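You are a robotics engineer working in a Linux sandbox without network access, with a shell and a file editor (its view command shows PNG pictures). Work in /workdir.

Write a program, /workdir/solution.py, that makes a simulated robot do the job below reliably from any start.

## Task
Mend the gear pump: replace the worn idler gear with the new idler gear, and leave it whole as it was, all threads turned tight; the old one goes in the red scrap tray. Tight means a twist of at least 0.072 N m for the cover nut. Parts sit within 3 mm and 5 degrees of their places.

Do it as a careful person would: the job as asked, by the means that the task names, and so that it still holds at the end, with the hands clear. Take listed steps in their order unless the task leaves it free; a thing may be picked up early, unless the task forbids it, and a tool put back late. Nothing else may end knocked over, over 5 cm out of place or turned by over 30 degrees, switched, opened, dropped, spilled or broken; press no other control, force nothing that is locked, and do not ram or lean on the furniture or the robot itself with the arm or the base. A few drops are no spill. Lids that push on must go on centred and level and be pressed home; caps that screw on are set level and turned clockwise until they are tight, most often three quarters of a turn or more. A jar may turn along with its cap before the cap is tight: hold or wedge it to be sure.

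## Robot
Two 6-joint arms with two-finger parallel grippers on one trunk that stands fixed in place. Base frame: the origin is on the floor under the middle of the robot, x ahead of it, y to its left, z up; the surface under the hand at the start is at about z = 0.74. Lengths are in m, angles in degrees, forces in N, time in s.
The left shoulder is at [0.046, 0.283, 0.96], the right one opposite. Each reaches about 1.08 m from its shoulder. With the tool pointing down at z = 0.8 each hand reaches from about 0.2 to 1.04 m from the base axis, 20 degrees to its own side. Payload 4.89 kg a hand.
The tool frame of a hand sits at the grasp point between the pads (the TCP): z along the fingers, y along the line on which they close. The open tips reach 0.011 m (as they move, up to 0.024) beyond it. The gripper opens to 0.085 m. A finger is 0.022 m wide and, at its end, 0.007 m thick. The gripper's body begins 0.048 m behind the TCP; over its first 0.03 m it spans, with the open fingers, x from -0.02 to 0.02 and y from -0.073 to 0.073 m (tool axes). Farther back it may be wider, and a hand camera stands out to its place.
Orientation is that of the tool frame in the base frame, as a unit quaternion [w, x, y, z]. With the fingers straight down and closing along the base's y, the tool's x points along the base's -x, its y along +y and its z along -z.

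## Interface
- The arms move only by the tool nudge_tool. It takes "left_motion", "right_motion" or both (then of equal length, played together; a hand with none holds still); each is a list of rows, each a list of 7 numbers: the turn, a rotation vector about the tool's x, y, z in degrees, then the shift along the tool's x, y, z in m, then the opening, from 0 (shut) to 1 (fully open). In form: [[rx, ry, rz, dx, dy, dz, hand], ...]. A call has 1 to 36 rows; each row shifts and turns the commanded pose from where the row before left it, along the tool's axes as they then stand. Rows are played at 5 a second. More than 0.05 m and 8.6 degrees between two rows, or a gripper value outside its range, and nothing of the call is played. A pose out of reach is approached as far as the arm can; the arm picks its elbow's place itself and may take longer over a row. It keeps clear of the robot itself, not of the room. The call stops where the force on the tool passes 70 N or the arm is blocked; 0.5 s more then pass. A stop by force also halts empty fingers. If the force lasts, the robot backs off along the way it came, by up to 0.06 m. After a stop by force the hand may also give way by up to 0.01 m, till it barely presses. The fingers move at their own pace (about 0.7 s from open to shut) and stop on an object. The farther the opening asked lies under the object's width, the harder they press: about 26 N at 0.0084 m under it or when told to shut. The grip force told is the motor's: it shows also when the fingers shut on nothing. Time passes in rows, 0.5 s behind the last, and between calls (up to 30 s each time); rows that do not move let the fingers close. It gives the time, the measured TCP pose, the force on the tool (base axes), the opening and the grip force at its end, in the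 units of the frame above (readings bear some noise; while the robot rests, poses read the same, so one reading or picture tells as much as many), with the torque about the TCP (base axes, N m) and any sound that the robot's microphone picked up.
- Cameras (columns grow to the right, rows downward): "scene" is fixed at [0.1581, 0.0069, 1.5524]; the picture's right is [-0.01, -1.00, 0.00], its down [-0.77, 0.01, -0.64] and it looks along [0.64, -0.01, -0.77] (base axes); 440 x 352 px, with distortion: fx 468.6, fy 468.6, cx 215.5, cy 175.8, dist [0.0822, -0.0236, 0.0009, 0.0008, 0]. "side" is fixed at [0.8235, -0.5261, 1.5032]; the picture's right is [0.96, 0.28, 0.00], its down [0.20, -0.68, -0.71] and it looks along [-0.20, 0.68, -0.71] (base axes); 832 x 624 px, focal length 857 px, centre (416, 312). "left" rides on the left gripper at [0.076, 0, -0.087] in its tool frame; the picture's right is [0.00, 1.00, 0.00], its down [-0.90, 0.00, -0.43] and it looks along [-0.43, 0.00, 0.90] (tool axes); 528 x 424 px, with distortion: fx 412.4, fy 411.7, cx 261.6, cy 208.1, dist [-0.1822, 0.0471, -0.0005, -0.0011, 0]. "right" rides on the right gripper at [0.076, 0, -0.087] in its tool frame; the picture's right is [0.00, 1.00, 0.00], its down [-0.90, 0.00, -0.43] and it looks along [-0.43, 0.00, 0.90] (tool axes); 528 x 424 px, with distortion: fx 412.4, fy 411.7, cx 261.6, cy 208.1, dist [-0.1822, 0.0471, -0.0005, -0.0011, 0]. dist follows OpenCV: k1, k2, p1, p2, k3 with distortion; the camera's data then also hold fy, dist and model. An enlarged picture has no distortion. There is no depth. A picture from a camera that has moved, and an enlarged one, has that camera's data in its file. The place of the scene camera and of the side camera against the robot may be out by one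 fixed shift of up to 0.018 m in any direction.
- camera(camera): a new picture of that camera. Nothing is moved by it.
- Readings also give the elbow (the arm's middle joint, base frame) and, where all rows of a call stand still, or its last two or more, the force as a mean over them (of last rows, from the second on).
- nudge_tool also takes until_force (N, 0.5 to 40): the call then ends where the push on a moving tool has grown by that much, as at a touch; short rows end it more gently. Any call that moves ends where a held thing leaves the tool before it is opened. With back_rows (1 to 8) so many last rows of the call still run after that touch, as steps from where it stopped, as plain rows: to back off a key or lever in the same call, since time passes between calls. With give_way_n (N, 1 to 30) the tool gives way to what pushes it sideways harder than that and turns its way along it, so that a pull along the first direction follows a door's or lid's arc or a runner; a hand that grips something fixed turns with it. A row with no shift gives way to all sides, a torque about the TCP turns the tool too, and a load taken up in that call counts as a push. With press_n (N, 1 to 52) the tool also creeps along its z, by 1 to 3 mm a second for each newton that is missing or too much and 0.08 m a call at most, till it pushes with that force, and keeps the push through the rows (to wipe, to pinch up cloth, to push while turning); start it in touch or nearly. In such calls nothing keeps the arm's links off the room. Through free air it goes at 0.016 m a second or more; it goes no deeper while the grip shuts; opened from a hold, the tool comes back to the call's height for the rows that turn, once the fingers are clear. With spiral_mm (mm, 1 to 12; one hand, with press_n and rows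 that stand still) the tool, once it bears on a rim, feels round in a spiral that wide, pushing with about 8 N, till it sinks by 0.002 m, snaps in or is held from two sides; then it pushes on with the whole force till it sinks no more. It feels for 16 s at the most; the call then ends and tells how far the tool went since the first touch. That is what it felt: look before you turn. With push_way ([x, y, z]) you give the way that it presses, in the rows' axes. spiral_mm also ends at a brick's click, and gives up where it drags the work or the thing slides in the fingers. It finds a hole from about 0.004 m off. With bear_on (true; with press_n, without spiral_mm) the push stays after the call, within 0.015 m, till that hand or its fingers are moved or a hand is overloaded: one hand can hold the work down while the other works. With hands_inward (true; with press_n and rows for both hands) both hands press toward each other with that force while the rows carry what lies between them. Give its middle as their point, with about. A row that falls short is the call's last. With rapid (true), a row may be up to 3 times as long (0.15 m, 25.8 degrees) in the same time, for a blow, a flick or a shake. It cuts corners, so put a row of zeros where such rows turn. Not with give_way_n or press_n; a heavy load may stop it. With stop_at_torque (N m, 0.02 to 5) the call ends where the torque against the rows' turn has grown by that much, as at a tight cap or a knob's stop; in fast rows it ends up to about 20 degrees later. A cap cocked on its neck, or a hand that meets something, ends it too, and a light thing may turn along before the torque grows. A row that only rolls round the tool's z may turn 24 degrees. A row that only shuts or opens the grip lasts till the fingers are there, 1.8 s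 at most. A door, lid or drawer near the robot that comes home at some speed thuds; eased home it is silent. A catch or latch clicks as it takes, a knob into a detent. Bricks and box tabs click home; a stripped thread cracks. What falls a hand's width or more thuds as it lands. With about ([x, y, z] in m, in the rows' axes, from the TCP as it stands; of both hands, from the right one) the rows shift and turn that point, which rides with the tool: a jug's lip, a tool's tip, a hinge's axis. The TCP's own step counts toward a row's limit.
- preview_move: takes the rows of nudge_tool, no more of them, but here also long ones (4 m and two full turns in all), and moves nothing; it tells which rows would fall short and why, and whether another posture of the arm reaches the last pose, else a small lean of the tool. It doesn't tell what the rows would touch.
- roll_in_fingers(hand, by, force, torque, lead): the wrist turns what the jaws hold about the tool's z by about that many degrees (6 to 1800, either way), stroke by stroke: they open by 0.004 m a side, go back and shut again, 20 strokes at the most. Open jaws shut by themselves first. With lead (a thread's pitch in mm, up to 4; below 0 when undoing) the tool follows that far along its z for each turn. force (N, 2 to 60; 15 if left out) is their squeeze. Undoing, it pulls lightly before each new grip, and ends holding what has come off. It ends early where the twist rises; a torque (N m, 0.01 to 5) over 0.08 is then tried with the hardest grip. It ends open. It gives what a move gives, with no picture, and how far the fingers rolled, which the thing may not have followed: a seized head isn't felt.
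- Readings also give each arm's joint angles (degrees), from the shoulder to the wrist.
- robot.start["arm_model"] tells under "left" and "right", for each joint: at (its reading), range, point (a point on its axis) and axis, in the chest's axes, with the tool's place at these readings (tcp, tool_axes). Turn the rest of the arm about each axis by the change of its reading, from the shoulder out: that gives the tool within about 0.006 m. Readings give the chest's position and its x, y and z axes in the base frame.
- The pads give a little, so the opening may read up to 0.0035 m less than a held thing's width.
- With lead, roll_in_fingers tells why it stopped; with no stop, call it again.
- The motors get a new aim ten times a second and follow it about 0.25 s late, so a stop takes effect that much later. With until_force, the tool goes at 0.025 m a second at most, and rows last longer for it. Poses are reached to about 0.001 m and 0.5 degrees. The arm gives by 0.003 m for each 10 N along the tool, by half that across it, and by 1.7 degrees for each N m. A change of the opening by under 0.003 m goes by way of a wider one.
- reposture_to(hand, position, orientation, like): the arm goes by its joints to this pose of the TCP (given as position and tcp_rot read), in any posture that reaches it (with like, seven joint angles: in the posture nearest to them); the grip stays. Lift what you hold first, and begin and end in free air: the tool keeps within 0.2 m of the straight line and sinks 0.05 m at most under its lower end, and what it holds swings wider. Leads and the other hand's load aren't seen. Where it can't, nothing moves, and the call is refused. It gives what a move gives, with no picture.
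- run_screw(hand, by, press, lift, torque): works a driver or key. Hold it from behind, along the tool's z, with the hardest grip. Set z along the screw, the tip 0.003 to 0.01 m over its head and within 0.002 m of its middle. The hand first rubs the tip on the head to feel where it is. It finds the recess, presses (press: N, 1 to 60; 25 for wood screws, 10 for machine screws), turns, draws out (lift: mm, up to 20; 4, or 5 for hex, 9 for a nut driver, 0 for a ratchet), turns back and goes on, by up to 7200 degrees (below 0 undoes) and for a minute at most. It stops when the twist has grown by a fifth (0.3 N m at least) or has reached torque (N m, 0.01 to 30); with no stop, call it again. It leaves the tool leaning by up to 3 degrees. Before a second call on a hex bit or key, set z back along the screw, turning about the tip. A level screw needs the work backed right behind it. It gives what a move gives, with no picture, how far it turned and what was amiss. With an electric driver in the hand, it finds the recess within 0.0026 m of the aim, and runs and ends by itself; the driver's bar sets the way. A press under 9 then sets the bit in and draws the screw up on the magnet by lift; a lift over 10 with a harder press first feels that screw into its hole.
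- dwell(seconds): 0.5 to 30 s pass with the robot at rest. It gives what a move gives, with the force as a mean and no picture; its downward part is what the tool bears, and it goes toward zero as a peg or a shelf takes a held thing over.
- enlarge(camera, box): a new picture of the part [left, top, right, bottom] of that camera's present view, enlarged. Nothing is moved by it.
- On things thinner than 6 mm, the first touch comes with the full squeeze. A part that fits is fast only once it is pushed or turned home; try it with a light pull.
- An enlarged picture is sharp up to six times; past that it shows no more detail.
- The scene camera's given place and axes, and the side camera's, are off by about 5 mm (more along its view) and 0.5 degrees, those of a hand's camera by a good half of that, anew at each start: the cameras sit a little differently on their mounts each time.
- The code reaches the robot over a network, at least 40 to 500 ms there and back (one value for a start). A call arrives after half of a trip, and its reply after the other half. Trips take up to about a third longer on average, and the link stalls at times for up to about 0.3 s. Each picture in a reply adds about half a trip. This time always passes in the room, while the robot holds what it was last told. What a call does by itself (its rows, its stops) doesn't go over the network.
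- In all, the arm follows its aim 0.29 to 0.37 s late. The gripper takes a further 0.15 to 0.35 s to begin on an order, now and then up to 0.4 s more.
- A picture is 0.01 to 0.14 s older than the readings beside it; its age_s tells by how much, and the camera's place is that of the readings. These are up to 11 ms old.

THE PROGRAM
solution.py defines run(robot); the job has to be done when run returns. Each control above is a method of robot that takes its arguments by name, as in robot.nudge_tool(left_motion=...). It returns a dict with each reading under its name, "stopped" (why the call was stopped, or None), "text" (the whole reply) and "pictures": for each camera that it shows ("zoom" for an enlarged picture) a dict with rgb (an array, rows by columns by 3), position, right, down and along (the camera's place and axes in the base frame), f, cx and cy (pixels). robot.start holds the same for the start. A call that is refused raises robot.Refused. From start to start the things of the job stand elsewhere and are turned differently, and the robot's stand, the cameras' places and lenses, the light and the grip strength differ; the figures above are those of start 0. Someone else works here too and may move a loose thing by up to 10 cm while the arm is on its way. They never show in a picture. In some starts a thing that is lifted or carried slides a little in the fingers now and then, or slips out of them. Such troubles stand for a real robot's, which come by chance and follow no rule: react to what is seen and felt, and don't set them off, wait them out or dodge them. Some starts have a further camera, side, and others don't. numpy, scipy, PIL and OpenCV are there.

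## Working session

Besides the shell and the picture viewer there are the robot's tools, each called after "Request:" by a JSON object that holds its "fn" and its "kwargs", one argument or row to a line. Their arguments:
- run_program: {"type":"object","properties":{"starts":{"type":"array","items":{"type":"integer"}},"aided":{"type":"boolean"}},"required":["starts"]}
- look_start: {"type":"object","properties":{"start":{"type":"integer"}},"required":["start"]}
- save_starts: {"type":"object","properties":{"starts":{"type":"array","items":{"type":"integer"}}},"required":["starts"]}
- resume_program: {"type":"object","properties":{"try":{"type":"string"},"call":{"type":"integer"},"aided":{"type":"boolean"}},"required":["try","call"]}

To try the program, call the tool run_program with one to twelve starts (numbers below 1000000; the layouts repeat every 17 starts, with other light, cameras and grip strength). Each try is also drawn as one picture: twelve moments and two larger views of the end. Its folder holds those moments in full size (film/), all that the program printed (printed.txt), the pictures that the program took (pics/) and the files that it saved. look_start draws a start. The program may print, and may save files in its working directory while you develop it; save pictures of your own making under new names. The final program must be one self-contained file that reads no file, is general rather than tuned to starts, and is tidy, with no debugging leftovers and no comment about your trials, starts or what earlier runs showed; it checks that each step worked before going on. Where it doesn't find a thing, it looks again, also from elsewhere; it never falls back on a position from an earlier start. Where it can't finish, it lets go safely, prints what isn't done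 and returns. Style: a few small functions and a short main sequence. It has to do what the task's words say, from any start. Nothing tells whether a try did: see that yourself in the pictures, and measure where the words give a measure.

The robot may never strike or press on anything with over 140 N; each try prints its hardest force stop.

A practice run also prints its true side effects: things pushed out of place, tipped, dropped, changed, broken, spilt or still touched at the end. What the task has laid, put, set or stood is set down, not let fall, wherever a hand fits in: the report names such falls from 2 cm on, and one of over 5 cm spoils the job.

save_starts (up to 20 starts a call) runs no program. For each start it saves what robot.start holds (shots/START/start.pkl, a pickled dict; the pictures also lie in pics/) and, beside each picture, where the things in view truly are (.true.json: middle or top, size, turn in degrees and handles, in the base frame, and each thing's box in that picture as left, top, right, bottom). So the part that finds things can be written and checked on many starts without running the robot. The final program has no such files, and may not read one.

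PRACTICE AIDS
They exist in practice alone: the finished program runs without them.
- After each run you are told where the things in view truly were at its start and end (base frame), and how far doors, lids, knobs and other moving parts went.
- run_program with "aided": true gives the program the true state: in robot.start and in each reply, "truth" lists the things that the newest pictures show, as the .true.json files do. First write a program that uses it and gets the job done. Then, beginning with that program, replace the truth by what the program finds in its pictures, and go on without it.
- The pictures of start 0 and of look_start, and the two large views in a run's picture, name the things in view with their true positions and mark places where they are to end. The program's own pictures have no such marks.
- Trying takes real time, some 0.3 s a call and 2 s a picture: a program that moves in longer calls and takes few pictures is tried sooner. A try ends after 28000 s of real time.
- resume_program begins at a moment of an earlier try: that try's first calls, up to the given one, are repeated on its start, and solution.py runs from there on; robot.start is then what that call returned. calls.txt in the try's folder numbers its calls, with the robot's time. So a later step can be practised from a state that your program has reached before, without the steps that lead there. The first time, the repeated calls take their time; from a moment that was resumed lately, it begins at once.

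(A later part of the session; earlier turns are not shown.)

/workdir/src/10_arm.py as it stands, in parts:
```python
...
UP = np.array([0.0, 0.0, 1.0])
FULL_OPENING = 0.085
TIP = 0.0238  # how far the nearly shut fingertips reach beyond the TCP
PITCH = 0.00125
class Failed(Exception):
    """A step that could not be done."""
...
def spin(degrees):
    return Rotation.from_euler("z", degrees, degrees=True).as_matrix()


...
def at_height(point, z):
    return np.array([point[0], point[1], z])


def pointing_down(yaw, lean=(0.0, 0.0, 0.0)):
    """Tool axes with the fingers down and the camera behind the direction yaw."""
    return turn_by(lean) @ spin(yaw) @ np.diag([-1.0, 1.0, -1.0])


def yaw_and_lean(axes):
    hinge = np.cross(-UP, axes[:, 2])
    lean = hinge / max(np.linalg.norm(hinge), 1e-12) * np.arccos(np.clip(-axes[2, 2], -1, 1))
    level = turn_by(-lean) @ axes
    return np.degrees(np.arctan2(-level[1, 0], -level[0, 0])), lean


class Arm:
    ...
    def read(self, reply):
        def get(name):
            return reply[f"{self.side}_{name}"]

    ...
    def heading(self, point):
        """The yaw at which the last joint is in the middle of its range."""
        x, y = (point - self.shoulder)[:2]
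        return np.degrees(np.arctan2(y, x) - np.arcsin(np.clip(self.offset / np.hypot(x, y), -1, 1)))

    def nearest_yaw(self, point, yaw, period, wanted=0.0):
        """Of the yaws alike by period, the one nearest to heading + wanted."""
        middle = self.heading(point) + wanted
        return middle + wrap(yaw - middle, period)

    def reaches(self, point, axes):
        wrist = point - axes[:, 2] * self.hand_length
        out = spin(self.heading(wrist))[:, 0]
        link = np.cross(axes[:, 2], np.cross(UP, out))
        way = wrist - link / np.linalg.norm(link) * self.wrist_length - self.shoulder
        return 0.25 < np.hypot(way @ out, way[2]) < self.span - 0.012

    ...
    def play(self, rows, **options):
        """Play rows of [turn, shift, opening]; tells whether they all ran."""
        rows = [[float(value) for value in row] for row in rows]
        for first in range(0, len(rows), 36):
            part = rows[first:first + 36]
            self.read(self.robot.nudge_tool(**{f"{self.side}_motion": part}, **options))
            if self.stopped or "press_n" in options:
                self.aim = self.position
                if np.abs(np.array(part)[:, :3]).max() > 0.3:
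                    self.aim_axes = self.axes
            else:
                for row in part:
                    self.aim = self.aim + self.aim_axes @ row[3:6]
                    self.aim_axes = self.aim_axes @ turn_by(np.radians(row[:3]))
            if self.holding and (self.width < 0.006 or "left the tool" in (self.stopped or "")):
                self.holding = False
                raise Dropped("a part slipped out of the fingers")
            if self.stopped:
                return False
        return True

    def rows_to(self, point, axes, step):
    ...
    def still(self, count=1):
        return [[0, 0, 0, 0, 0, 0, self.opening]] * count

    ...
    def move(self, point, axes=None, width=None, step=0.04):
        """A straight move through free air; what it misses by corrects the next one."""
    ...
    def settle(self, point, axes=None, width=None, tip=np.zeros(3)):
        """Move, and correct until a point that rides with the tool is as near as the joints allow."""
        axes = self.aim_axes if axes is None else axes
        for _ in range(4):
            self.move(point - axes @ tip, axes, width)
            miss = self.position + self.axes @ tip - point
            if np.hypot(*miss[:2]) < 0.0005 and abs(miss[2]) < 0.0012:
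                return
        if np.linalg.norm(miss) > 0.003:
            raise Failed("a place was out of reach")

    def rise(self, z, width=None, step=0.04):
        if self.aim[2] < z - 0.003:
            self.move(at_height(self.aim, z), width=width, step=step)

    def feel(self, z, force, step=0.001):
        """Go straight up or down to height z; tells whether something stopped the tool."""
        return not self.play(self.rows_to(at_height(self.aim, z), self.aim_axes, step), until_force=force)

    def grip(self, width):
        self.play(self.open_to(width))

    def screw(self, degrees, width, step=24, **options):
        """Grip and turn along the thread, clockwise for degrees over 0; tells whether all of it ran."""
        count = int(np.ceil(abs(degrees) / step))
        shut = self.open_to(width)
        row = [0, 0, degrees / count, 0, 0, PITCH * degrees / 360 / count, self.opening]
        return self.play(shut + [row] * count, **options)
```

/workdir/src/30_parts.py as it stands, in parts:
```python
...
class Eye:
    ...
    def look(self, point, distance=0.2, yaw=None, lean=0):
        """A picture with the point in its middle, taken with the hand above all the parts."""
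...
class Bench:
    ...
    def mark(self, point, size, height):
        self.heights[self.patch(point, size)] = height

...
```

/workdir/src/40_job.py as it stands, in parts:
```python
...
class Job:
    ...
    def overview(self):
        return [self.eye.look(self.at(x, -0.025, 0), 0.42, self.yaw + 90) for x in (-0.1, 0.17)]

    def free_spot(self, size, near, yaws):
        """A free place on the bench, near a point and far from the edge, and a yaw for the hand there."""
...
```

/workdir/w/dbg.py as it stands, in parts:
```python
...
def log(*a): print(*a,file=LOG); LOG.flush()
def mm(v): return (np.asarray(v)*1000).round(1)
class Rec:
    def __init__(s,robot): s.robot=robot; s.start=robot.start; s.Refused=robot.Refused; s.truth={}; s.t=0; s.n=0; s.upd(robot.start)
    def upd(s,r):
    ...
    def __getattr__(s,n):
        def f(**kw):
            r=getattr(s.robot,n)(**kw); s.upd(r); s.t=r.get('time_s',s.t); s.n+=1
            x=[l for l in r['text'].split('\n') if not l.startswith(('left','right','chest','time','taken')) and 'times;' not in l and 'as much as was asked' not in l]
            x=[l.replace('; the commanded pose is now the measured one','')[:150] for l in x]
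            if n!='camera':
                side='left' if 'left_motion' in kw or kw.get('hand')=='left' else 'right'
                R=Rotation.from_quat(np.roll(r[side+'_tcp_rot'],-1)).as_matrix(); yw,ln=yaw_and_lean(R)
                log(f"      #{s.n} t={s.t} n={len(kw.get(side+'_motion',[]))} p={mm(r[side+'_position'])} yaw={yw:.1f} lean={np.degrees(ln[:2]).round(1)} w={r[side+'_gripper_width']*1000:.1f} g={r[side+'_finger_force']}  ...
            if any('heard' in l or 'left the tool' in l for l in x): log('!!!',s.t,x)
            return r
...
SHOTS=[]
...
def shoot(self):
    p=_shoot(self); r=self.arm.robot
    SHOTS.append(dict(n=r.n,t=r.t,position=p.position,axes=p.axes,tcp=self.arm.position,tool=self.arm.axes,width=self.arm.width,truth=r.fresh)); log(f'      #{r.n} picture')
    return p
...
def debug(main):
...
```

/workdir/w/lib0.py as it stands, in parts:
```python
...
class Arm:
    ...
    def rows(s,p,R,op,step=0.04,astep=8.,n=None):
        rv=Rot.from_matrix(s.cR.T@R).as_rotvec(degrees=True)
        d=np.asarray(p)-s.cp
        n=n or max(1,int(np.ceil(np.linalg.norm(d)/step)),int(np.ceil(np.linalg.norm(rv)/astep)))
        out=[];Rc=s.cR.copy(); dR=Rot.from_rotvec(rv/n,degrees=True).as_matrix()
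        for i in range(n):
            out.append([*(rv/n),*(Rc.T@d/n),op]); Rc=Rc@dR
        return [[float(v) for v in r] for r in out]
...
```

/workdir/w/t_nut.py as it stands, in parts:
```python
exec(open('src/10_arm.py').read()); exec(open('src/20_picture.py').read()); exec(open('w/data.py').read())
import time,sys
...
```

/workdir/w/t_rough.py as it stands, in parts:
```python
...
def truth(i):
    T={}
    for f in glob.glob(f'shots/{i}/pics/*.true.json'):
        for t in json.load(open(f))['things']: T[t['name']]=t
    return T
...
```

```bash
cd /workdir; cp -r src w/src_v1; python3 - <<'E'
import re
p='src/10_arm.py'; s=open(p).read()
s=s.replace('''            if self.stopped or "press_n" in options:
                self.aim = self.position
                if np.abs(np.array(part)[:, :3]).max() > 0.3:
''','''            if self.stopped or "press_n" in options:
                self.aim = self.position
                if "press_n" in options or np.abs(np.array(part)[:, :3]).max() > 0.3:
''')
s=s.replace('''            miss = self.position + self.axes @ tip - point
            if np.hypot(*miss[:2]) < 0.0005 and abs(miss[2]) < 0.0012:
                return
''','''            miss = self.position + self.axes @ tip - point
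            if np.hypot(*self.force[:2]) > 6:
                raise Failed("something is in the hand's way")
            if np.hypot(*miss[:2]) < 0.0006 and abs(miss[2]) < 0.0015:
                return
''')
s=s.replace('''    def grip(self, width):
''','''    def press(self, force, rows, **options):
        """Play rows while the tool creeps straight down till it pushes with a force."""
        self.play(rows, press_n=force, push_way=(-self.aim_axes[2]).tolist(), **options)

    def grip(self, width):
''')
open(p,'w').write(s)
E
cat > w/d2.py <<'E'
# ---- data batch: tightening trials and dropped parts ----
OVER=0.116; NUT_LIFT=0.0078
def take(self, foot, axes, width, ledge=0.0, gap=0.001):
    arm = self.arm
    tcp = foot + (ledge + 0.011 * abs(axes[2, 0])) * UP - TIP * axes[:, 2]
    above = tcp + (width + 0.012) * UP
    arm.rise(CLEAR)
    arm.move(at_height(tcp, max(CLEAR, above[2])), axes, width + 0.009)
    arm.settle(above, axes)
    early = arm.position[2] - tcp[2] if arm.feel(tcp[2] - 0.005, 3, 0.003) else 0
    if arm.stopped: early = arm.position[2] - tcp[2]
    if early > 0.004:
        raise Failed("the fingers did not come down round the part")
    arm.move(tcp + (early + gap) * UP, axes)
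    self.held = (foot + early * UP - arm.position) @ arm.axes * [1, 0, 1]
    arm.grip(0)
    if abs(arm.width - width) > 0.0035:
        raise Failed("the fingers did not shut on the part")
    arm.holding = True
    log('= took',mm(self.held),mm(early),arm.width)
Job.take=take
def regrip(self,seat,yaw,rise):
    arm=self.arm; arm.holding=False
    arm.move(seat+(TIP+max(NUT_LIFT,rise+NUT_GAP))*UP,pointing_down(yaw),NUT_OPEN)
def steps(arm,d,n,tag):
    out=[]; arm.robot.quiet=True
    for k in range(n):
        arm.screw(d,0); out.append((round(yaw_and_lean(arm.axes)[0],1),arm.twist,round(arm.width*1000,1)))
    arm.robot.quiet=False; log('= ',tag,out)
def nut_yaw(job,seat):
    job.eye.shoot(); T=[t for t in job.arm.robot.fresh if t['name']=='cover nut']
    t=min(T,key=lambda t:np.linalg.norm((t['centre']-seat)[:2])); log('=  nut yaw',t['yaw'],t['centre'])
def tighten(arm):
    out=[]; arm.robot.quiet=True
    for k in range(25):
        arm.screw(2,0); out.append((round(yaw_and_lean(arm.axes)[0],1),arm.twist,round(arm.width*1000,1)))
        if len(out)>1 and out[-1][1]+out[-2][1]>0.34 or arm.width>0.0142: break
    st=[]
    for k in range(4): arm.play(arm.still()); st.append(arm.twist)
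    arm.robot.quiet=False; log('=  tighten',out,'static',st)
def trials(job,seat):
    arm=job.arm; y=yaw_and_lean(arm.aim_axes)[0]
    log('= grip force'); nut_yaw(job,seat); steps(arm,-1.5,14,'loosen original'); nut_yaw(job,seat)
    arm.screw(-30,0); arm.screw(90,0.007,8.5,stop_at_torque=0.11); nut_yaw(job,seat)
    tighten(arm); nut_yaw(job,seat)
    arm.holding=False; arm.grip(0.02); nut_yaw(job,seat); arm.move(arm.aim,pointing_down(y)); arm.grip(0)
    steps(arm,-1.5,16,'loosen mine'); nut_yaw(job,seat); arm.screw(-20,0)
    r=arm.robot.roll_in_fingers(hand=arm.side,by=120,torque=0.12,lead=1.25); arm.read(r); arm.aim,arm.aim_axes=arm.position,arm.axes; arm.opening=arm.width/FULL_OPENING
    nut_yaw(job,seat); arm.move(arm.aim,pointing_down(y),NUT_OPEN); arm.grip(0)
    steps(arm,-1.5,14,'loosen rolled'); nut_yaw(job,seat)
    arm.move(arm.aim,pointing_down(y)); arm.holding=True
def unscrew(self, stud, test=False):
    arm, seat = self.arm, self.at(*stud, COVER_TOP)
    middle = arm.heading(seat)
    yaw = arm.nearest_yaw(seat, self.yaw + 90, 180, 90 - SWING)
    self.take(seat, pointing_down(yaw), 0.013, 0, NUT_LIFT)
    seat = at_height(seat,(arm.position+arm.axes@self.held)[2]); turned=0
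    if test: trials(self,seat)
    while turned < 3600:
        arm.screw(yaw - middle - SWING, 0)
        turned, yaw = turned + middle + SWING - yaw, middle - SWING
        if turned > 1400 and not arm.feel(arm.aim[2] + 0.01, 8, 0.0015):
            self.held=np.array([0,0,TIP+NUT_GAP]); log('= off after',turned); return
        regrip(self,seat,yaw,PITCH*turned/360)
        arm.grip(0); arm.holding = True
    raise Failed("a nut did not come off")
def drop_on_way(job,foot,axes,name,rng):
    """carry, and open the fingers somewhere on the way"""
    arm=job.arm; tcp=foot-axes@job.held; h=job.pump[2]+OVER+tcp[2]-foot[2]
    arm.rise(h); rows=arm.rows_to(at_height(tcp,h),axes,0.04); u=rng.random()
    arm.holding=False; w=(arm.width+0.012)/FULL_OPENING
    if u<0.55:
        k=rng.integers(len(rows)); rows=rows[:k]+[r[:6]+[w] for r in rows[k:k+3]]; arm.play(rows)
    else:
        arm.play(rows); arm.move(tcp+rng.uniform(0.012,0.1)*UP,axes)
    arm.opening=0; arm.grip(w*FULL_OPENING); arm.play(arm.still(5))
    lost=arm.position+arm.axes@job.held; log('= dropped',name,mm((lost-job.pump)@spin(job.yaw)))
    arm.rise(CLEAR); first=len(SHOTS); before=KNOWN.get(name,[])
    job.overview()
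    T={tuple(t['centre']):t for s in SHOTS[first:] for t in s['truth'] if t['name']==name}
    T=[t for c,t in T.items() if all(np.linalg.norm(np.array(c)-b)>0.004 for b in before)]
    t=min(T,key=lambda t:np.linalg.norm((t['centre']-lost)[:2])) if T else None
    log('= landed',t and (mm((t['centre']-job.pump)@spin(job.yaw)),t['tilt'],mm(np.linalg.norm((t['centre']-lost)[:2]))))
    if t: KNOWN.setdefault(name,[]).append(np.array(t['centre']))
    P=np.array(t['centre'])+rng.normal(0,0.004,3) if t and t['centre'][2]>0.7 else at_height(lost,0.75)
    for turn in (-60,60): job.eye.look(P,0.2,arm.heading(P)+turn)
    DROPS.append(dict(name=name,first=first,lost=lost,aim=P,truth=t)); pickle.dump(DROPS,open('drops.pkl','wb'))
    return t
KNOWN={}; DROPS=[]
def main(robot):
    job=Job(robot); arm=job.arm; rng=np.random.default_rng(int(robot.start['pictures']['scene']['rgb'].sum()))
    cover_spot,_=job.free_spot(COVER_SIZE, job.pump, lambda spot: [arm.nearest_yaw(job.pump, job.yaw, 180)])
    job.bench.mark(cover_spot, COVER_SIZE, 0.02)
    for k,stud in enumerate(STUDS):
        KNOWN['cover nut']=KNOWN.get('cover nut',[])+[job.at(*s,0.096) for s in STUDS[k+1:]]
        spot,yaw=job.free_spot(np.multiply(NUT_SIZE, 1.8), job.at(*stud, 0), lambda spot: arm.heading(spot) + np.arange(SWING, -SWING - 1, -30))
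        try: unscrew(job,stud,k==0)
        except Dropped: log('= real slip'); arm.grip(0.03); continue
        job.bench.mark(spot, NUT_SIZE, 0.02)
        try: t=drop_on_way(job,spot,pointing_down(yaw),'cover nut',rng)
        except Dropped: log('= real slip'); arm.grip(0.03); continue
    axes = pointing_down(arm.nearest_yaw(job.pump, job.yaw, 180))
    job.take(job.at(0, 0, BODY_TOP), axes, 0.023, 0.008)
    if arm.feel(arm.aim[2] + 0.024, 18, 0.004): raise Failed("the cover sticks")
    t=drop_on_way(job,cover_spot,axes,'pump cover',rng)
    tray = job.tray(job.overview()[0])
    if t and t['centre'][2]<0.775:
        job.take(job.at(POCKET, 0, BODY_TOP - TEETH_TOP), axes, 0.012, TEETH_TOP)
        arm.feel(arm.aim[2] + 0.03, 15, 0.005)
        drop_on_way(job,tray,axes,'worn idler gear',rng)
    for k in range(2):
        foot=np.array(robot.truth['new idler gear']['centre'])-0.026*UP; job.eye.look(foot+0.04*UP)
        foot=np.array(robot.truth['new idler gear']['centre'])-0.026*UP
        for lean in range(0, 30, 2):
            axes = pointing_down(arm.heading(foot), arm.lean(foot, lean))
            if arm.reaches(at_height(foot, CLEAR + 0.035), axes): break
        try: job.take(foot, axes, 0.012, TEETH_TOP); break
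        except Failed: log('= moved?')
    arm.feel(arm.aim[2] + 0.015, 15, 0.005)
    drop_on_way(job,job.at(POCKET,0,0.07),axes,'new idler gear',rng)
run=debug(main)
E
sed -i "s/            if n!='camera':/            if n!='camera' and not s.quiet:/; s/s.truth={}; s.t=0/s.quiet=False; s.truth={}; s.t=0/" w/dbg.py
cat src/*.py w/dbg.py w/d2.py > solution.py; python3 -c "import ast;ast.parse(open('solution.py').read())"
```

```text
(no output)
```

Request:
{"fn": "run_program", "kwargs": {
  "starts": [0,3,4,5,7,9,11,12,13,14,17,25],
  "aided": true
}}

```text
start 0: the program ran to its end; ended at 637 s after 314 calls; force stops 0; side effects: none; picture: runs/016_start0/film.png
truly, at the start (base frame, m): new idler gear middle [0.834, -0.089, 0.79], turned -29.0 degrees; pump cover middle [0.694, -0.041, 0.827], turned -45.0 degrees; cover nut middle [0.645, -0.034, 0.836], turned -45.0 degrees; cover nut middle [0.687, 0.009, 0.836], turned -45.0 degrees; cover nut middle [0.701, -0.09, 0.836], turned -45.0 degrees; cover nut middle [0.744, -0.048, 0.836], turned -45.0 degrees; scrap top [0.593, 0.113, 0.744], turned -72.0 degrees; red scrap tray middle [0.593, 0.113, 0.755], turned -72.0 degrees; gear block middle [0.886, -0.118, 0.758], turned -29.0 degrees; leaflet middle [0.925, 0.156, 0.873], turned -47.0 degrees
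truly, at the end (base frame, m): drive gear middle [0.683, -0.03, 0.795], turned -45.0 degrees; new idler gear middle [0.76, -0.11, 0.766], turned -10.0 degrees; pump cover middle [0.763, -0.151, 0.749], turned -48.0 degrees; cover nut middle [0.635, -0.052, 0.758], turned -51.0 degrees; cover nut middle [0.812, -0.05, 0.747], turned -37.0 degrees; cover nut middle [0.678, -0.201, 0.747], turned 50.0 degrees; cover nut middle [0.773, 0.058, 0.75], turned -95.0 degrees; worn idler gear middle [0.706, -0.052, 0.828], turned 48.0 degrees; scrap top [0.593, 0.113, 0.744], turned -72.0 degrees; gear block middle [0.886, -0.118, 0.758], turned -29.0 degrees; red scrap tray middle [0.593, 0.113, 0.755], turned -72.0 degrees; leaflet middle [0.925, 0.156, 0.873], turned -47.0 degrees
ended at 636.1 s, calls 314

start 3: the program ran to its end; ended at 594 s after 322 calls; force stops 0; side effects: none; picture: runs/016_start3/film.png
truly, at the start (base frame, m): new idler gear middle [0.715, 0.524, 0.79], turned -25.0 degrees; pump cover middle [0.57, 0.412, 0.827], turned 0.0 degrees; cover nut middle [0.53, 0.382, 0.836], turned 0.0 degrees; cover nut middle [0.53, 0.442, 0.836], turned 0.0 degrees; cover nut middle [0.61, 0.382, 0.836], turned 0.0 degrees; cover nut middle [0.61, 0.442, 0.836], turned 0.0 degrees; scrap top [0.409, 0.381, 0.744], turned 27.0 degrees; leaflet middle [0.533, 0.681, 0.873], turned 3.0 degrees; red scrap tray middle [0.409, 0.381, 0.755], turned 27.0 degrees
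truly, at the end (base frame, m): drive gear middle [0.554, 0.412, 0.795], turned -1.0 degrees; new idler gear middle [0.808, 0.364, 0.759], turned -85.0 degrees; pump cover middle [0.726, 0.379, 0.749], turned -1.0 degrees; cover nut middle [0.462, 0.438, 0.747], turned 138.0 degrees; cover nut middle [0.531, 0.313, 0.75], turned -174.0 degrees; cover nut middle [0.605, 0.313, 0.75], turned -177.0 degrees; cover nut middle [0.686, 0.467, 0.75], turned -43.0 degrees; worn idler gear middle [0.411, 0.38, 0.77], turned 11.0 degrees; scrap top [0.409, 0.381, 0.744], turned 27.0 degrees; gear block middle [0.775, 0.508, 0.758], turned -23.0 degrees; red scrap tray middle [0.409, 0.381, 0.755], turned 27.0 degrees; leaflet middle [0.533, 0.681, 0.873], turned 3.0 degrees
ended at 593.8 s, calls 322

start 4: the program ran to its end; ended at 599 s after 308 calls; force stops 0; side effects: none; picture: runs/016_start4/film.png
truly, at the start (base frame, m): new idler gear middle [0.867, -0.125, 0.79], turned -51.0 degrees; pump cover middle [0.694, -0.041, 0.827], turned -45.0 degrees; cover nut middle [0.645, -0.034, 0.836], turned -45.0 degrees; cover nut middle [0.687, 0.008, 0.836], turned -45.0 degrees; cover nut middle [0.701, -0.091, 0.836], turned -45.0 degrees; cover nut middle [0.744, -0.048, 0.836], turned -45.0 degrees; scrap top [0.621, 0.11, 0.744], turned -57.0 degrees; red scrap tray middle [0.621, 0.11, 0.755], turned -57.0 degrees
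truly, at the end (base frame, m): drive gear middle [0.683, -0.03, 0.795], turned -45.0 degrees; new idler gear middle [0.708, -0.053, 0.825], turned -43.0 degrees; pump cover middle [0.779, -0.184, 0.749], turned -45.0 degrees; cover nut middle [0.639, 0.031, 0.75], turned -109.0 degrees; cover nut middle [0.758, 0.075, 0.75], turned -85.0 degrees; cover nut middle [0.851, -0.049, 0.75], turned 47.0 degrees; cover nut middle [0.776, -0.086, 0.747], turned 98.0 degrees; worn idler gear middle [0.673, 0.115, 0.765], turned -115.0 degrees; scrap top [0.621, 0.11, 0.744], turned -57.0 degrees; red scrap tray middle [0.621, 0.11, 0.755], turned -57.0 degrees; gear block middle [0.905, -0.171, 0.758], turned -51.0 degrees; leaflet middle [0.936, 0.131, 0.873], turned -50.0 degrees
ended at 598.8 s, calls 308

start 5: the program ran to its end; ended at 632 s after 317 calls; force stops 0; side effects: gp idler worn was dropped, not set down; picture: runs/016_start5/film.png
truly, at the start (base frame, m): new idler gear middle [0.743, 0.468, 0.79], turned 4.0 degrees; pump cover middle [0.57, 0.512, 0.827], turned 0.0 degrees; cover nut middle [0.53, 0.482, 0.836], turned 0.0 degrees; cover nut middle [0.53, 0.542, 0.836], turned 0.0 degrees; cover nut middle [0.61, 0.482, 0.836], turned 0.0 degrees; cover nut middle [0.61, 0.542, 0.836], turned 0.0 degrees; scrap top [0.368, 0.516, 0.744], turned -13.0 degrees; red scrap tray middle [0.368, 0.516, 0.755], turned -13.0 degrees; leaflet middle [0.657, 0.746, 0.873], turned 5.0 degrees
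truly, at the end (base frame, m): drive gear middle [0.554, 0.512, 0.795], turned -6.0 degrees; new idler gear middle [0.588, 0.513, 0.825], turned -9.0 degrees; pump cover middle [0.731, 0.565, 0.749], turned 4.0 degrees; cover nut middle [0.41, 0.66, 0.747], turned 2.0 degrees; cover nut middle [0.463, 0.536, 0.75], turned 95.0 degrees; cover nut middle [0.617, 0.411, 0.75], turned -167.0 degrees; cover nut middle [0.683, 0.479, 0.75], turned -94.0 degrees; worn idler gear middle [0.35, 0.563, 0.761], turned -10.0 degrees; scrap top [0.363, 0.518, 0.744], turned -13.0 degrees; leaflet middle [0.657, 0.746, 0.873], turned 5.0 degrees; gear block middle [0.803, 0.472, 0.758], turned 4.0 degrees; red scrap tray middle [0.363, 0.518, 0.755], turned -13.0 degrees
ended at 631.9 s, calls 317

start 7: the program ran to its end; ended at 510 s after 256 calls; force stops 0; side effects: gp cover is still touched; picture: runs/016_start7/film.png
truly, at the start (base frame, m): new idler gear middle [0.685, -0.27, 0.79], turned -42.0 degrees; pump cover middle [0.659, -0.076, 0.827], turned -45.0 degrees; cover nut middle [0.61, -0.069, 0.836], turned -45.0 degrees; cover nut middle [0.652, -0.027, 0.836], turned -45.0 degrees; cover nut middle [0.666, -0.126, 0.836], turned -45.0 degrees; cover nut middle [0.709, -0.083, 0.836], turned -45.0 degrees; scrap top [0.521, 0.028, 0.744], turned -59.0 degrees; gear block middle [0.73, -0.31, 0.758], turned -42.0 degrees; red scrap tray middle [0.521, 0.028, 0.755], turned -59.0 degrees; leaflet middle [0.92, -0.019, 0.873], turned -45.0 degrees
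truly, at the end (base frame, m): new idler gear middle [0.685, -0.27, 0.79], turned -42.0 degrees; pump cover middle [0.659, -0.076, 0.834], turned -45.0 degrees; cover nut middle [0.61, -0.069, 0.845], turned 68.0 degrees; cover nut middle [0.628, 0.123, 0.75], turned 34.0 degrees; cover nut middle [0.617, -0.174, 0.75], turned 131.0 degrees; cover nut middle [0.709, -0.083, 0.842], turned 14.0 degrees; scrap top [0.521, 0.028, 0.744], turned -59.0 degrees; red scrap tray middle [0.521, 0.028, 0.755], turned -59.0 degrees; leaflet middle [0.92, -0.019, 0.873], turned -45.0 degrees; gear block middle [0.73, -0.31, 0.758], turned -42.0 degrees
Traceback (most recent call last):
  File "solution.py", line 835, in run
    try: main(robot)
         ~~~~^^^^^^^
  File "solution.py", line 948, in main
    if arm.feel(arm.aim[2] + 0.024, 18, 0.004): raise Failed("the cover sticks")
                                                ^^^^^^^^^^^^^^^^^^^^^^^^^^^^^^^^
<run_path>.Failed: the cover sticks

ended at 510.2 s, calls 256

start 9: the program ran to its end; ended at 623 s after 315 calls; force stops 0; side effects: gp idler worn was dropped, not set down; picture: runs/016_start9/film.png
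truly, at the start (base frame, m): new idler gear middle [0.726, 0.498, 0.79], turned -25.0 degrees; pump cover middle [0.57, 0.362, 0.827], turned 0.0 degrees; cover nut middle [0.53, 0.332, 0.836], turned 0.0 degrees; cover nut middle [0.53, 0.392, 0.836], turned 0.0 degrees; cover nut middle [0.61, 0.332, 0.836], turned 0.0 degrees; cover nut middle [0.61, 0.392, 0.836], turned 0.0 degrees; scrap top [0.39, 0.419, 0.744], turned 13.0 degrees; leaflet middle [0.517, 0.675, 0.873], turned -2.0 degrees; red scrap tray middle [0.39, 0.419, 0.755], turned 13.0 degrees
truly, at the end (base frame, m): drive gear middle [0.554, 0.362, 0.795], turned 0.0 degrees; new idler gear middle [0.984, 0.333, 0.759], turned 172.0 degrees; pump cover middle [0.497, 0.461, 0.749], turned -5.0 degrees; cover nut middle [0.442, 0.307, 0.75], turned -113.0 degrees; cover nut middle [0.677, 0.447, 0.75], turned -105.0 degrees; cover nut middle [0.664, 0.352, 0.747], turned 115.0 degrees; cover nut middle [0.905, 0.208, 0.747], turned -132.0 degrees; worn idler gear middle [0.448, 0.408, 0.757], turned 51.0 degrees; scrap top [0.364, 0.415, 0.744], turned 7.0 degrees; gear block middle [0.78, 0.473, 0.758], turned -25.0 degrees
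ended at 622.1 s, calls 315

start 11: the program ran to its end; ended at 633 s after 255 calls; force stops 0; side effects: gp cover is still touched; picture: runs/016_start11/film.png
truly, at the start (base frame, m): new idler gear middle [0.766, 0.464, 0.79], turned 23.0 degrees; pump cover middle [0.62, 0.512, 0.827], turned 0.0 degrees; cover nut middle [0.58, 0.482, 0.836], turned 0.0 degrees; cover nut middle [0.58, 0.542, 0.836], turned 0.0 degrees; cover nut middle [0.66, 0.482, 0.836], turned 0.0 degrees; cover nut middle [0.66, 0.542, 0.836], turned 0.0 degrees; scrap top [0.422, 0.465, 0.744], turned 6.0 degrees; red scrap tray middle [0.422, 0.465, 0.755], turned 6.0 degrees; leaflet middle [0.749, 0.79, 0.873], turned 11.0 degrees
truly, at the end (base frame, m): new idler gear middle [0.766, 0.464, 0.79], turned 23.0 degrees; pump cover middle [0.62, 0.512, 0.835], turned 0.0 degrees; cover nut middle [0.58, 0.482, 0.844], turned -116.0 degrees; cover nut middle [0.507, 0.539, 0.75], turned 92.0 degrees; cover nut middle [0.66, 0.482, 0.842], turned -124.0 degrees; cover nut middle [0.522, 0.612, 0.75], turned -92.0 degrees; scrap top [0.422, 0.465, 0.744], turned 6.0 degrees; gear block middle [0.821, 0.488, 0.758], turned 23.0 degrees; red scrap tray middle [0.422, 0.465, 0.755], turned 6.0 degrees; leaflet middle [0.749, 0.79, 0.873], turned 11.0 degrees
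Traceback (most recent call last):
  File "solution.py", line 835, in run
    try: main(robot)
         ~~~~^^^^^^^
  File "solution.py", line 948, in main
    if arm.feel(arm.aim[2] + 0.024, 18, 0.004): raise Failed("the cover sticks")
                                                ^^^^^^^^^^^^^^^^^^^^^^^^^^^^^^^^
<run_path>.Failed: the cover sticks

ended at 632.9 s, calls 255

start 12: the program ran to its end; ended at 666 s after 319 calls; force stops 0; side effects: none; picture: runs/016_start12/film.png
truly, at the start (base frame, m): new idler gear middle [0.812, 0.427, 0.79], turned 23.0 degrees; pump cover middle [0.62, 0.362, 0.827], turned 0.0 degrees; cover nut middle [0.58, 0.332, 0.836], turned 0.0 degrees; cover nut middle [0.58, 0.392, 0.836], turned 0.0 degrees; cover nut middle [0.66, 0.332, 0.836], turned 0.0 degrees; cover nut middle [0.66, 0.392, 0.836], turned 0.0 degrees; scrap top [0.45, 0.382, 0.744], turned 6.0 degrees; red scrap tray middle [0.45, 0.382, 0.755], turned 6.0 degrees; leaflet middle [0.724, 0.674, 0.873], turned -3.0 degrees
truly, at the end (base frame, m): drive gear middle [0.604, 0.362, 0.795], turned 3.0 degrees; new idler gear middle [0.636, 0.366, 0.829], turned -33.0 degrees; pump cover middle [0.577, 0.495, 0.749], turned -1.0 degrees; cover nut middle [0.489, 0.265, 0.75], turned 178.0 degrees; cover nut middle [0.476, 0.521, 0.75], turned -89.0 degrees; cover nut middle [0.734, 0.329, 0.75], turned -103.0 degrees; cover nut middle [0.745, 0.389, 0.75], turned -109.0 degrees; worn idler gear middle [0.453, 0.379, 0.77], turned 13.0 degrees; scrap top [0.45, 0.382, 0.744], turned 6.0 degrees; red scrap tray middle [0.45, 0.382, 0.755], turned 6.0 degrees; gear block middle [0.868, 0.45, 0.758], turned 23.0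 degrees; leaflet middle [0.724, 0.674, 0.873], turned -3.0 degrees
ended at 665.9 s, calls 319

start 13: the program ran to its end; ended at 517 s after 251 calls; force stops 0; side effects: gp cover is still touched; picture: runs/016_start13/film.png
truly, at the start (base frame, m): new idler gear middle [0.785, 0.492, 0.79], turned -5.0 degrees; pump cover middle [0.62, 0.462, 0.827], turned 0.0 degrees; cover nut middle [0.58, 0.432, 0.836], turned 0.0 degrees; cover nut middle [0.58, 0.492, 0.836], turned 0.0 degrees; cover nut middle [0.66, 0.432, 0.836], turned 0.0 degrees; cover nut middle [0.66, 0.492, 0.836], turned 0.0 degrees; scrap top [0.411, 0.469, 0.744], turned -8.0 degrees; red scrap tray middle [0.411, 0.469, 0.755], turned -8.0 degrees; leaflet middle [0.603, 0.768, 0.873], turned -5.0 degrees
truly, at the end (base frame, m): new idler gear middle [0.785, 0.492, 0.79], turned -5.0 degrees; pump cover middle [0.62, 0.462, 0.834], turned 0.0 degrees; cover nut middle [0.58, 0.432, 0.844], turned 138.0 degrees; cover nut middle [0.522, 0.485, 0.75], turned 88.0 degrees; cover nut middle [0.756, 0.446, 0.75], turned -74.0 degrees; cover nut middle [0.741, 0.564, 0.75], turned -97.0 degrees; scrap top [0.411, 0.469, 0.744], turned -8.0 degrees; red scrap tray middle [0.411, 0.469, 0.755], turned -8.0 degrees; gear block middle [0.845, 0.486, 0.758], turned -5.0 degrees; leaflet middle [0.603, 0.768, 0.873], turned -5.0 degrees
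Traceback (most recent call last):
  File "solution.py", line 835, in run
    try: main(robot)
         ~~~~^^^^^^^
  File "solution.py", line 948, in main
    if arm.feel(arm.aim[2] + 0.024, 18, 0.004): raise Failed("the cover sticks")
                                                ^^^^^^^^^^^^^^^^^^^^^^^^^^^^^^^^
<run_path>.Failed: the cover sticks

ended at 516.6 s, calls 251

start 14: the program ran to its end; ended at 670 s after 321 calls; force stops 0; side effects: none; picture: runs/016_start14/film.png
truly, at the start (base frame, m): new idler gear middle [0.768, 0.472, 0.79], turned -6.0 degrees; pump cover middle [0.62, 0.412, 0.827], turned 0.0 degrees; cover nut middle [0.58, 0.382, 0.836], turned 0.0 degrees; cover nut middle [0.58, 0.442, 0.836], turned 0.0 degrees; cover nut middle [0.66, 0.382, 0.836], turned 0.0 degrees; cover nut middle [0.66, 0.442, 0.836], turned 0.0 degrees; scrap top [0.454, 0.399, 0.744], turned 0.0 degrees; leaflet middle [0.586, 0.664, 0.873], turned -9.0 degrees; red scrap tray middle [0.454, 0.399, 0.755], turned 0.0 degrees
truly, at the end (base frame, m): drive gear middle [0.604, 0.412, 0.795], turned 0.0 degrees; new idler gear middle [0.8, 0.484, 0.795], turned -60.0 degrees; pump cover middle [0.776, 0.375, 0.749], turned 0.0 degrees; cover nut middle [0.577, 0.311, 0.75], turned -178.0 degrees; cover nut middle [0.525, 0.391, 0.747], turned -43.0 degrees; cover nut middle [0.672, 0.318, 0.748], turned -54.0 degrees; cover nut middle [0.875, 0.384, 0.75], turned -113.0 degrees; worn idler gear middle [0.486, 0.422, 0.761], turned -49.0 degrees; scrap top [0.452, 0.399, 0.744], turned 0.0 degrees; gear block middle [0.827, 0.466, 0.758], turned -6.0 degrees; leaflet middle [0.586, 0.664, 0.873], turned -9.0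 degrees; red scrap tray middle [0.452, 0.399, 0.755], turned 0.0 degrees
ended at 669.7 s, calls 321

start 17: the program ran to its end; ended at 595 s after 316 calls; force stops 0; side effects: gp idler worn was dropped, not set down; picture: runs/016_start17/film.png
truly, at the start (base frame, m): new idler gear middle [0.834, -0.089, 0.79], turned -29.0 degrees; pump cover middle [0.694, -0.041, 0.827], turned -45.0 degrees; cover nut middle [0.645, -0.034, 0.836], turned -45.0 degrees; cover nut middle [0.687, 0.009, 0.836], turned -45.0 degrees; cover nut middle [0.701, -0.09, 0.836], turned -45.0 degrees; cover nut middle [0.744, -0.048, 0.836], turned -45.0 degrees; scrap top [0.593, 0.113, 0.744], turned -72.0 degrees; red scrap tray middle [0.593, 0.113, 0.755], turned -72.0 degrees; leaflet middle [0.925, 0.156, 0.873], turned -47.0 degrees
truly, at the end (base frame, m): drive gear middle [0.683, -0.03, 0.795], turned -45.0 degrees; new idler gear middle [0.872, -0.162, 0.762], turned -167.0 degrees; pump cover middle [0.782, -0.185, 0.749], turned -46.0 degrees; cover nut middle [0.586, 0.007, 0.75], turned -120.0 degrees; cover nut middle [0.716, 0.067, 0.75], turned 177.0 degrees; cover nut middle [0.65, -0.142, 0.75], turned -46.0 degrees; cover nut middle [0.836, -0.231, 0.747], turned -41.0 degrees; worn idler gear middle [0.426, 0.085, 0.757], turned -38.0 degrees; scrap top [0.581, 0.161, 0.744], turned -59.0 degrees; gear block middle [0.892, -0.115, 0.758], turned -30.0 degrees; leaflet middle [0.925, 0.156, 0.873], turned -47.0 degrees
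ended at 594.5 s, calls 316

start 25: the program ran to its end; ended at 655 s after 312 calls; force stops 0; side effects: none; picture: runs/016_start25/film.png
truly, at the start (base frame, m): new idler gear middle [0.822, -0.097, 0.79], turned -64.0 degrees; pump cover middle [0.765, 0.03, 0.827], turned -45.0 degrees; cover nut middle [0.716, 0.037, 0.836], turned -45.0 degrees; cover nut middle [0.758, 0.079, 0.836], turned -45.0 degrees; cover nut middle [0.772, -0.02, 0.836], turned -45.0 degrees; cover nut middle [0.815, 0.023, 0.836], turned -45.0 degrees; scrap top [0.606, 0.157, 0.744], turned -45.0 degrees; red scrap tray middle [0.606, 0.157, 0.755], turned -45.0 degrees; gear block middle [0.848, -0.151, 0.758], turned -64.0 degrees; leaflet middle [0.914, 0.236, 0.873], turned -64.0 degrees
truly, at the end (base frame, m): drive gear middle [0.754, 0.041, 0.795], turned -52.0 degrees; new idler gear middle [0.776, 0.022, 0.824], turned -42.0 degrees; pump cover middle [0.644, 0.011, 0.749], turned -45.0 degrees; cover nut middle [0.657, -0.033, 0.755], turned 56.0 degrees; cover nut middle [0.633, 0.051, 0.758], turned -64.0 degrees; cover nut middle [0.729, -0.079, 0.75], turned -13.0 degrees; cover nut middle [0.857, -0.038, 0.747], turned 108.0 degrees; worn idler gear middle [0.599, 0.197, 0.761], turned -5.0 degrees; scrap top [0.606, 0.157, 0.744], turned -45.0 degrees; gear block middle [0.848, -0.151, 0.758], turned -64.0 degrees; leaflet middle [0.914, 0.236, 0.873], turned -64.0 degrees; red scrap tray middle [0.606, 0.157, 0.755], turned -45.0 degrees
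ended at 654.3 s, calls 312
```

```bash
cd /workdir; for s in 0 7 17; do echo == $s; grep "^=  " runs/016_start$s/log.txt | cut -c1-620; grep "fingers rolled" runs/016_start$s/log.txt | cut -c1-400; done
```

```text
== 0
=  nut yaw -45.0 [0.744, -0.048, 0.836]
=  loosen original [(np.float64(46.4), -0.13, 12.7), (np.float64(47.8), -0.03, 12.8), (np.float64(49.4), -0.05, 12.8), (np.float64(51.0), -0.05, 12.8), (np.float64(52.5), -0.02, 12.8), (np.float64(54.0), 0.0, 12.8), (np.float64(55.5), -0.02, 12.8), (np.float64(57.2), -0.02, 12.8), (np.float64(58.8), -0.04, 12.8), (np.float64(60.0), -0.05, 12.8), (np.float64(61.8), -0.02, 12.8), (np.float64(63.1), -0.03, 12.8), (np.float64(64.7), -0.01, 12.8), (np.float64(66.2), -0.02, 12.8)]
=  nut yaw -24.0 [0.744, -0.048, 0.836]
=  nut yaw -48.0 [0.744, -0.048, 0.836]
=  tighten [(np.float64(41.1), 0.11, 13.2), (np.float64(39.3), 0.1, 13.2), (np.float64(37.4), 0.13, 13.2), (np.float64(35.2), 0.23, 13.2)] static [0.13, 0.11, 0.08, 0.08]
=  nut yaw -52.0 [0.744, -0.048, 0.836]
=  nut yaw -52.0 [0.744, -0.048, 0.836]
=  loosen mine [(np.float64(46.7), -0.16, 14.0), (np.float64(48.0), -0.13, 14.0), (np.float64(49.7), -0.13, 14.0), (np.float64(51.0), -0.08, 13.3), (np.float64(52.5), -0.08, 13.3), (np.float64(54.0), -0.08, 13.3), (np.float64(55.7), -0.03, 13.3), (np.float64(57.2), 0.01, 13.3), (np.float64(58.8), -0.01, 13.3), (np.float64(60.4), 0.01, 13.3), (np.float64(61.8), 0.02, 13.3), (np.float64(63.4), 0.0, 13.3), (np.float64(64.7), -0.04, 13.3), (np.float64(66.2), -0.02, 13.3), (np.float64(67.7), -0.05, 13.3), (np.float64(69.2), -0.03, 13.3)]
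=  nut yaw -21.0 [0.744, -0.048, 0.836]
=  nut yaw -48.0 [0.744, -0.048, 0.836]
=  loosen rolled [(np.float64(46.3), -0.06, 13.2), (np.float64(47.8), -0.09, 13.2), (np.float64(49.2), -0.03, 13.2), (np.float64(50.8), -0.04, 13.2), (np.float64(52.2), -0.03, 13.2), (np.float64(53.7), -0.03, 13.2), (np.float64(55.5), -0.01, 13.2), (np.float64(57.0), 0.01, 13.2), (np.float64(58.7), -0.03, 13.2), (np.float64(59.8), -0.03, 13.2), (np.float64(61.3), 0.01, 13.2), (np.float64(62.9), -0.02, 13.2), (np.float64(64.5), -0.01, 13.2), (np.float64(66.1), -0.01, 13.2)]
=  nut yaw -25.0 [0.744, -0.048, 0.836]
      #74 t=109.4 n=0 p=[743.7 -47.6 858.3] yaw=81.6 lean=[ 0.1 -0.2] w=20.6 g=0.0 F=[0.09, 0.14, 0.29] T=-0.03 {'hand': 'right', 'by': 120, 'torque': 0.12, 'lead': 1.25} ['fingers rolled: 40.0', 'strokes: 2', 'stopped: the twist at the wrist rose to the torque asked for']
== 7
=  nut yaw -45.0 [0.709, -0.083, 0.836]
=  loosen original [(np.float64(46.3), -0.03, 13.0), (np.float64(47.8), -0.08, 13.0), (np.float64(49.3), -0.02, 13.0), (np.float64(50.8), -0.02, 13.0), (np.float64(52.3), -0.01, 13.0), (np.float64(53.7), 0.0, 13.0), (np.float64(55.4), -0.03, 13.0), (np.float64(56.9), -0.02, 13.0), (np.float64(58.4), -0.03, 13.0), (np.float64(60.0), -0.02, 13.0), (np.float64(61.5), -0.01, 13.0), (np.float64(63.0), -0.01, 13.0), (np.float64(64.6), -0.01, 13.0), (np.float64(65.8), 0.01, 13.0)]
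=  nut yaw -24.0 [0.709, -0.083, 0.836]
=  nut yaw -46.0 [0.709, -0.083, 0.836]
=  tighten [(np.float64(42.7), 0.06, 12.8), (np.float64(40.9), 0.15, 13.1), (np.float64(39.0), 0.17, 13.1), (np.float64(37.2), 0.16, 13.1), (np.float64(34.9), 0.22, 13.1)] static [0.09, 0.09, 0.1, 0.03]
=  nut yaw -54.0 [0.709, -0.083, 0.836]
=  nut yaw -54.0 [0.709, -0.083, 0.836]
=  loosen mine [(np.float64(46.7), -0.17, 14.0), (np.float64(48.7), -0.11, 14.0), (np.float64(50.2), -0.15, 14.0), (np.float64(51.4), -0.11, 14.0), (np.float64(53.0), -0.13, 14.0), (np.float64(54.6), -0.09, 14.0), (np.float64(56.1), -0.07, 14.0), (np.float64(57.6), -0.05, 14.0), (np.float64(59.1), -0.05, 14.0), (np.float64(60.8), -0.01, 12.8), (np.float64(62.3), -0.01, 12.8), (np.float64(63.8), 0.0, 12.8), (np.float64(65.4), -0.03, 12.8), (np.float64(66.8), -0.01, 12.8), (np.float64(68.2), -0.01, 12.8), (np.float64(69.9), -0.04, 12.8)]
=  nut yaw -20.0 [0.709, -0.083, 0.836]
=  nut yaw -50.0 [0.709, -0.083, 0.836]
=  loosen rolled [(np.float64(46.5), -0.14, 13.5), (np.float64(47.9), -0.04, 13.5), (np.float64(49.5), -0.07, 13.5), (np.float64(50.8), -0.06, 12.9), (np.float64(52.5), -0.05, 12.9), (np.float64(54.0), -0.04, 12.9), (np.float64(55.5), -0.01, 12.9), (np.float64(57.1), 0.02, 12.9), (np.float64(58.7), 0.02, 12.9), (np.float64(60.3), 0.0, 12.9), (np.float64(61.6), 0.03, 12.9), (np.float64(63.2), 0.0, 12.9), (np.float64(64.4), -0.02, 12.9), (np.float64(65.9), -0.02, 12.9)]
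=  nut yaw -26.0 [0.709, -0.083, 0.836]
      #74 t=100.9 n=0 p=[708.5 -83.4 856.3] yaw=81.1 lean=[ 0. -0.] w=20.9 g=0.1 F=[0.01, 0.1, -0.02] T=-0.04 {'hand': 'right', 'by': 120, 'torque': 0.12, 'lead': 1.25} ['fingers rolled: 38.0', 'strokes: 2', 'stopped: the twist at the wrist rose to the torque asked for']
== 17
=  nut yaw -45.0 [0.744, -0.048, 0.836]
=  loosen original [(np.float64(46.2), -0.06, 12.7), (np.float64(47.6), -0.05, 12.7), (np.float64(49.5), -0.05, 12.7), (np.float64(50.9), -0.03, 12.7), (np.float64(52.7), 0.0, 12.7), (np.float64(53.9), -0.05, 12.7), (np.float64(55.5), 0.0, 12.7), (np.float64(57.2), -0.03, 12.7), (np.float64(58.4), -0.01, 12.7), (np.float64(60.0), -0.01, 12.7), (np.float64(61.6), -0.02, 12.7), (np.float64(62.9), -0.02, 12.7), (np.float64(64.4), 0.0, 12.7), (np.float64(65.9), 0.01, 12.7)]
=  nut yaw -24.0 [0.744, -0.048, 0.836]
=  nut yaw -48.0 [0.744, -0.048, 0.836]
=  tighten [(np.float64(41.9), 0.03, 13.0), (np.float64(40.2), 0.16, 13.1), (np.float64(38.1), 0.15, 13.1), (np.float64(36.2), 0.21, 13.1)] static [0.12, 0.09, 0.09, 0.05]
=  nut yaw -52.0 [0.744, -0.048, 0.836]
=  nut yaw -52.0 [0.744, -0.048, 0.836]
=  loosen mine [(np.float64(46.4), -0.14, 13.6), (np.float64(47.8), -0.15, 13.6), (np.float64(49.3), -0.11, 13.6), (np.float64(51.1), -0.08, 13.6), (np.float64(52.5), -0.07, 13.6), (np.float64(54.0), -0.09, 13.6), (np.float64(55.5), -0.05, 13.6), (np.float64(57.0), -0.07, 13.6), (np.float64(58.7), 0.01, 13.5), (np.float64(60.3), -0.01, 13.5), (np.float64(61.8), -0.05, 13.5), (np.float64(63.2), -0.03, 13.5), (np.float64(64.8), -0.02, 13.5), (np.float64(66.3), -0.03, 13.5), (np.float64(67.8), -0.03, 13.5), (np.float64(69.3), 0.01, 13.5)]
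=  nut yaw -23.0 [0.744, -0.048, 0.836]
=  nut yaw -50.0 [0.744, -0.048, 0.836]
=  loosen rolled [(np.float64(46.3), -0.13, 13.9), (np.float64(47.6), -0.09, 13.9), (np.float64(49.4), -0.09, 13.9), (np.float64(50.8), -0.09, 13.9), (np.float64(52.3), -0.03, 13.9), (np.float64(53.8), -0.07, 13.4), (np.float64(55.4), -0.02, 13.4), (np.float64(57.0), -0.05, 13.4), (np.float64(58.6), 0.01, 13.4), (np.float64(60.0), -0.04, 13.4), (np.float64(61.5), -0.03, 13.4), (np.float64(63.0), -0.01, 13.4), (np.float64(64.5), 0.0, 13.4), (np.float64(66.1), 0.01, 13.4)]
=  nut yaw -26.0 [0.744, -0.048, 0.836]
      #74 t=98.1 n=0 p=[743.8 -48.  858.6] yaw=40.5 lean=[ 0.1 -0.1] w=21.3 g=0.1 F=[-0.28, 0.07, 0.09] T=-0.01 {'hand': 'right', 'by': 120, 'torque': 0.12, 'lead': 1.25} ['fingers rolled: 80.0', 'strokes: 2', 'stopped: the twist at the wrist rose to the torque asked for']
```

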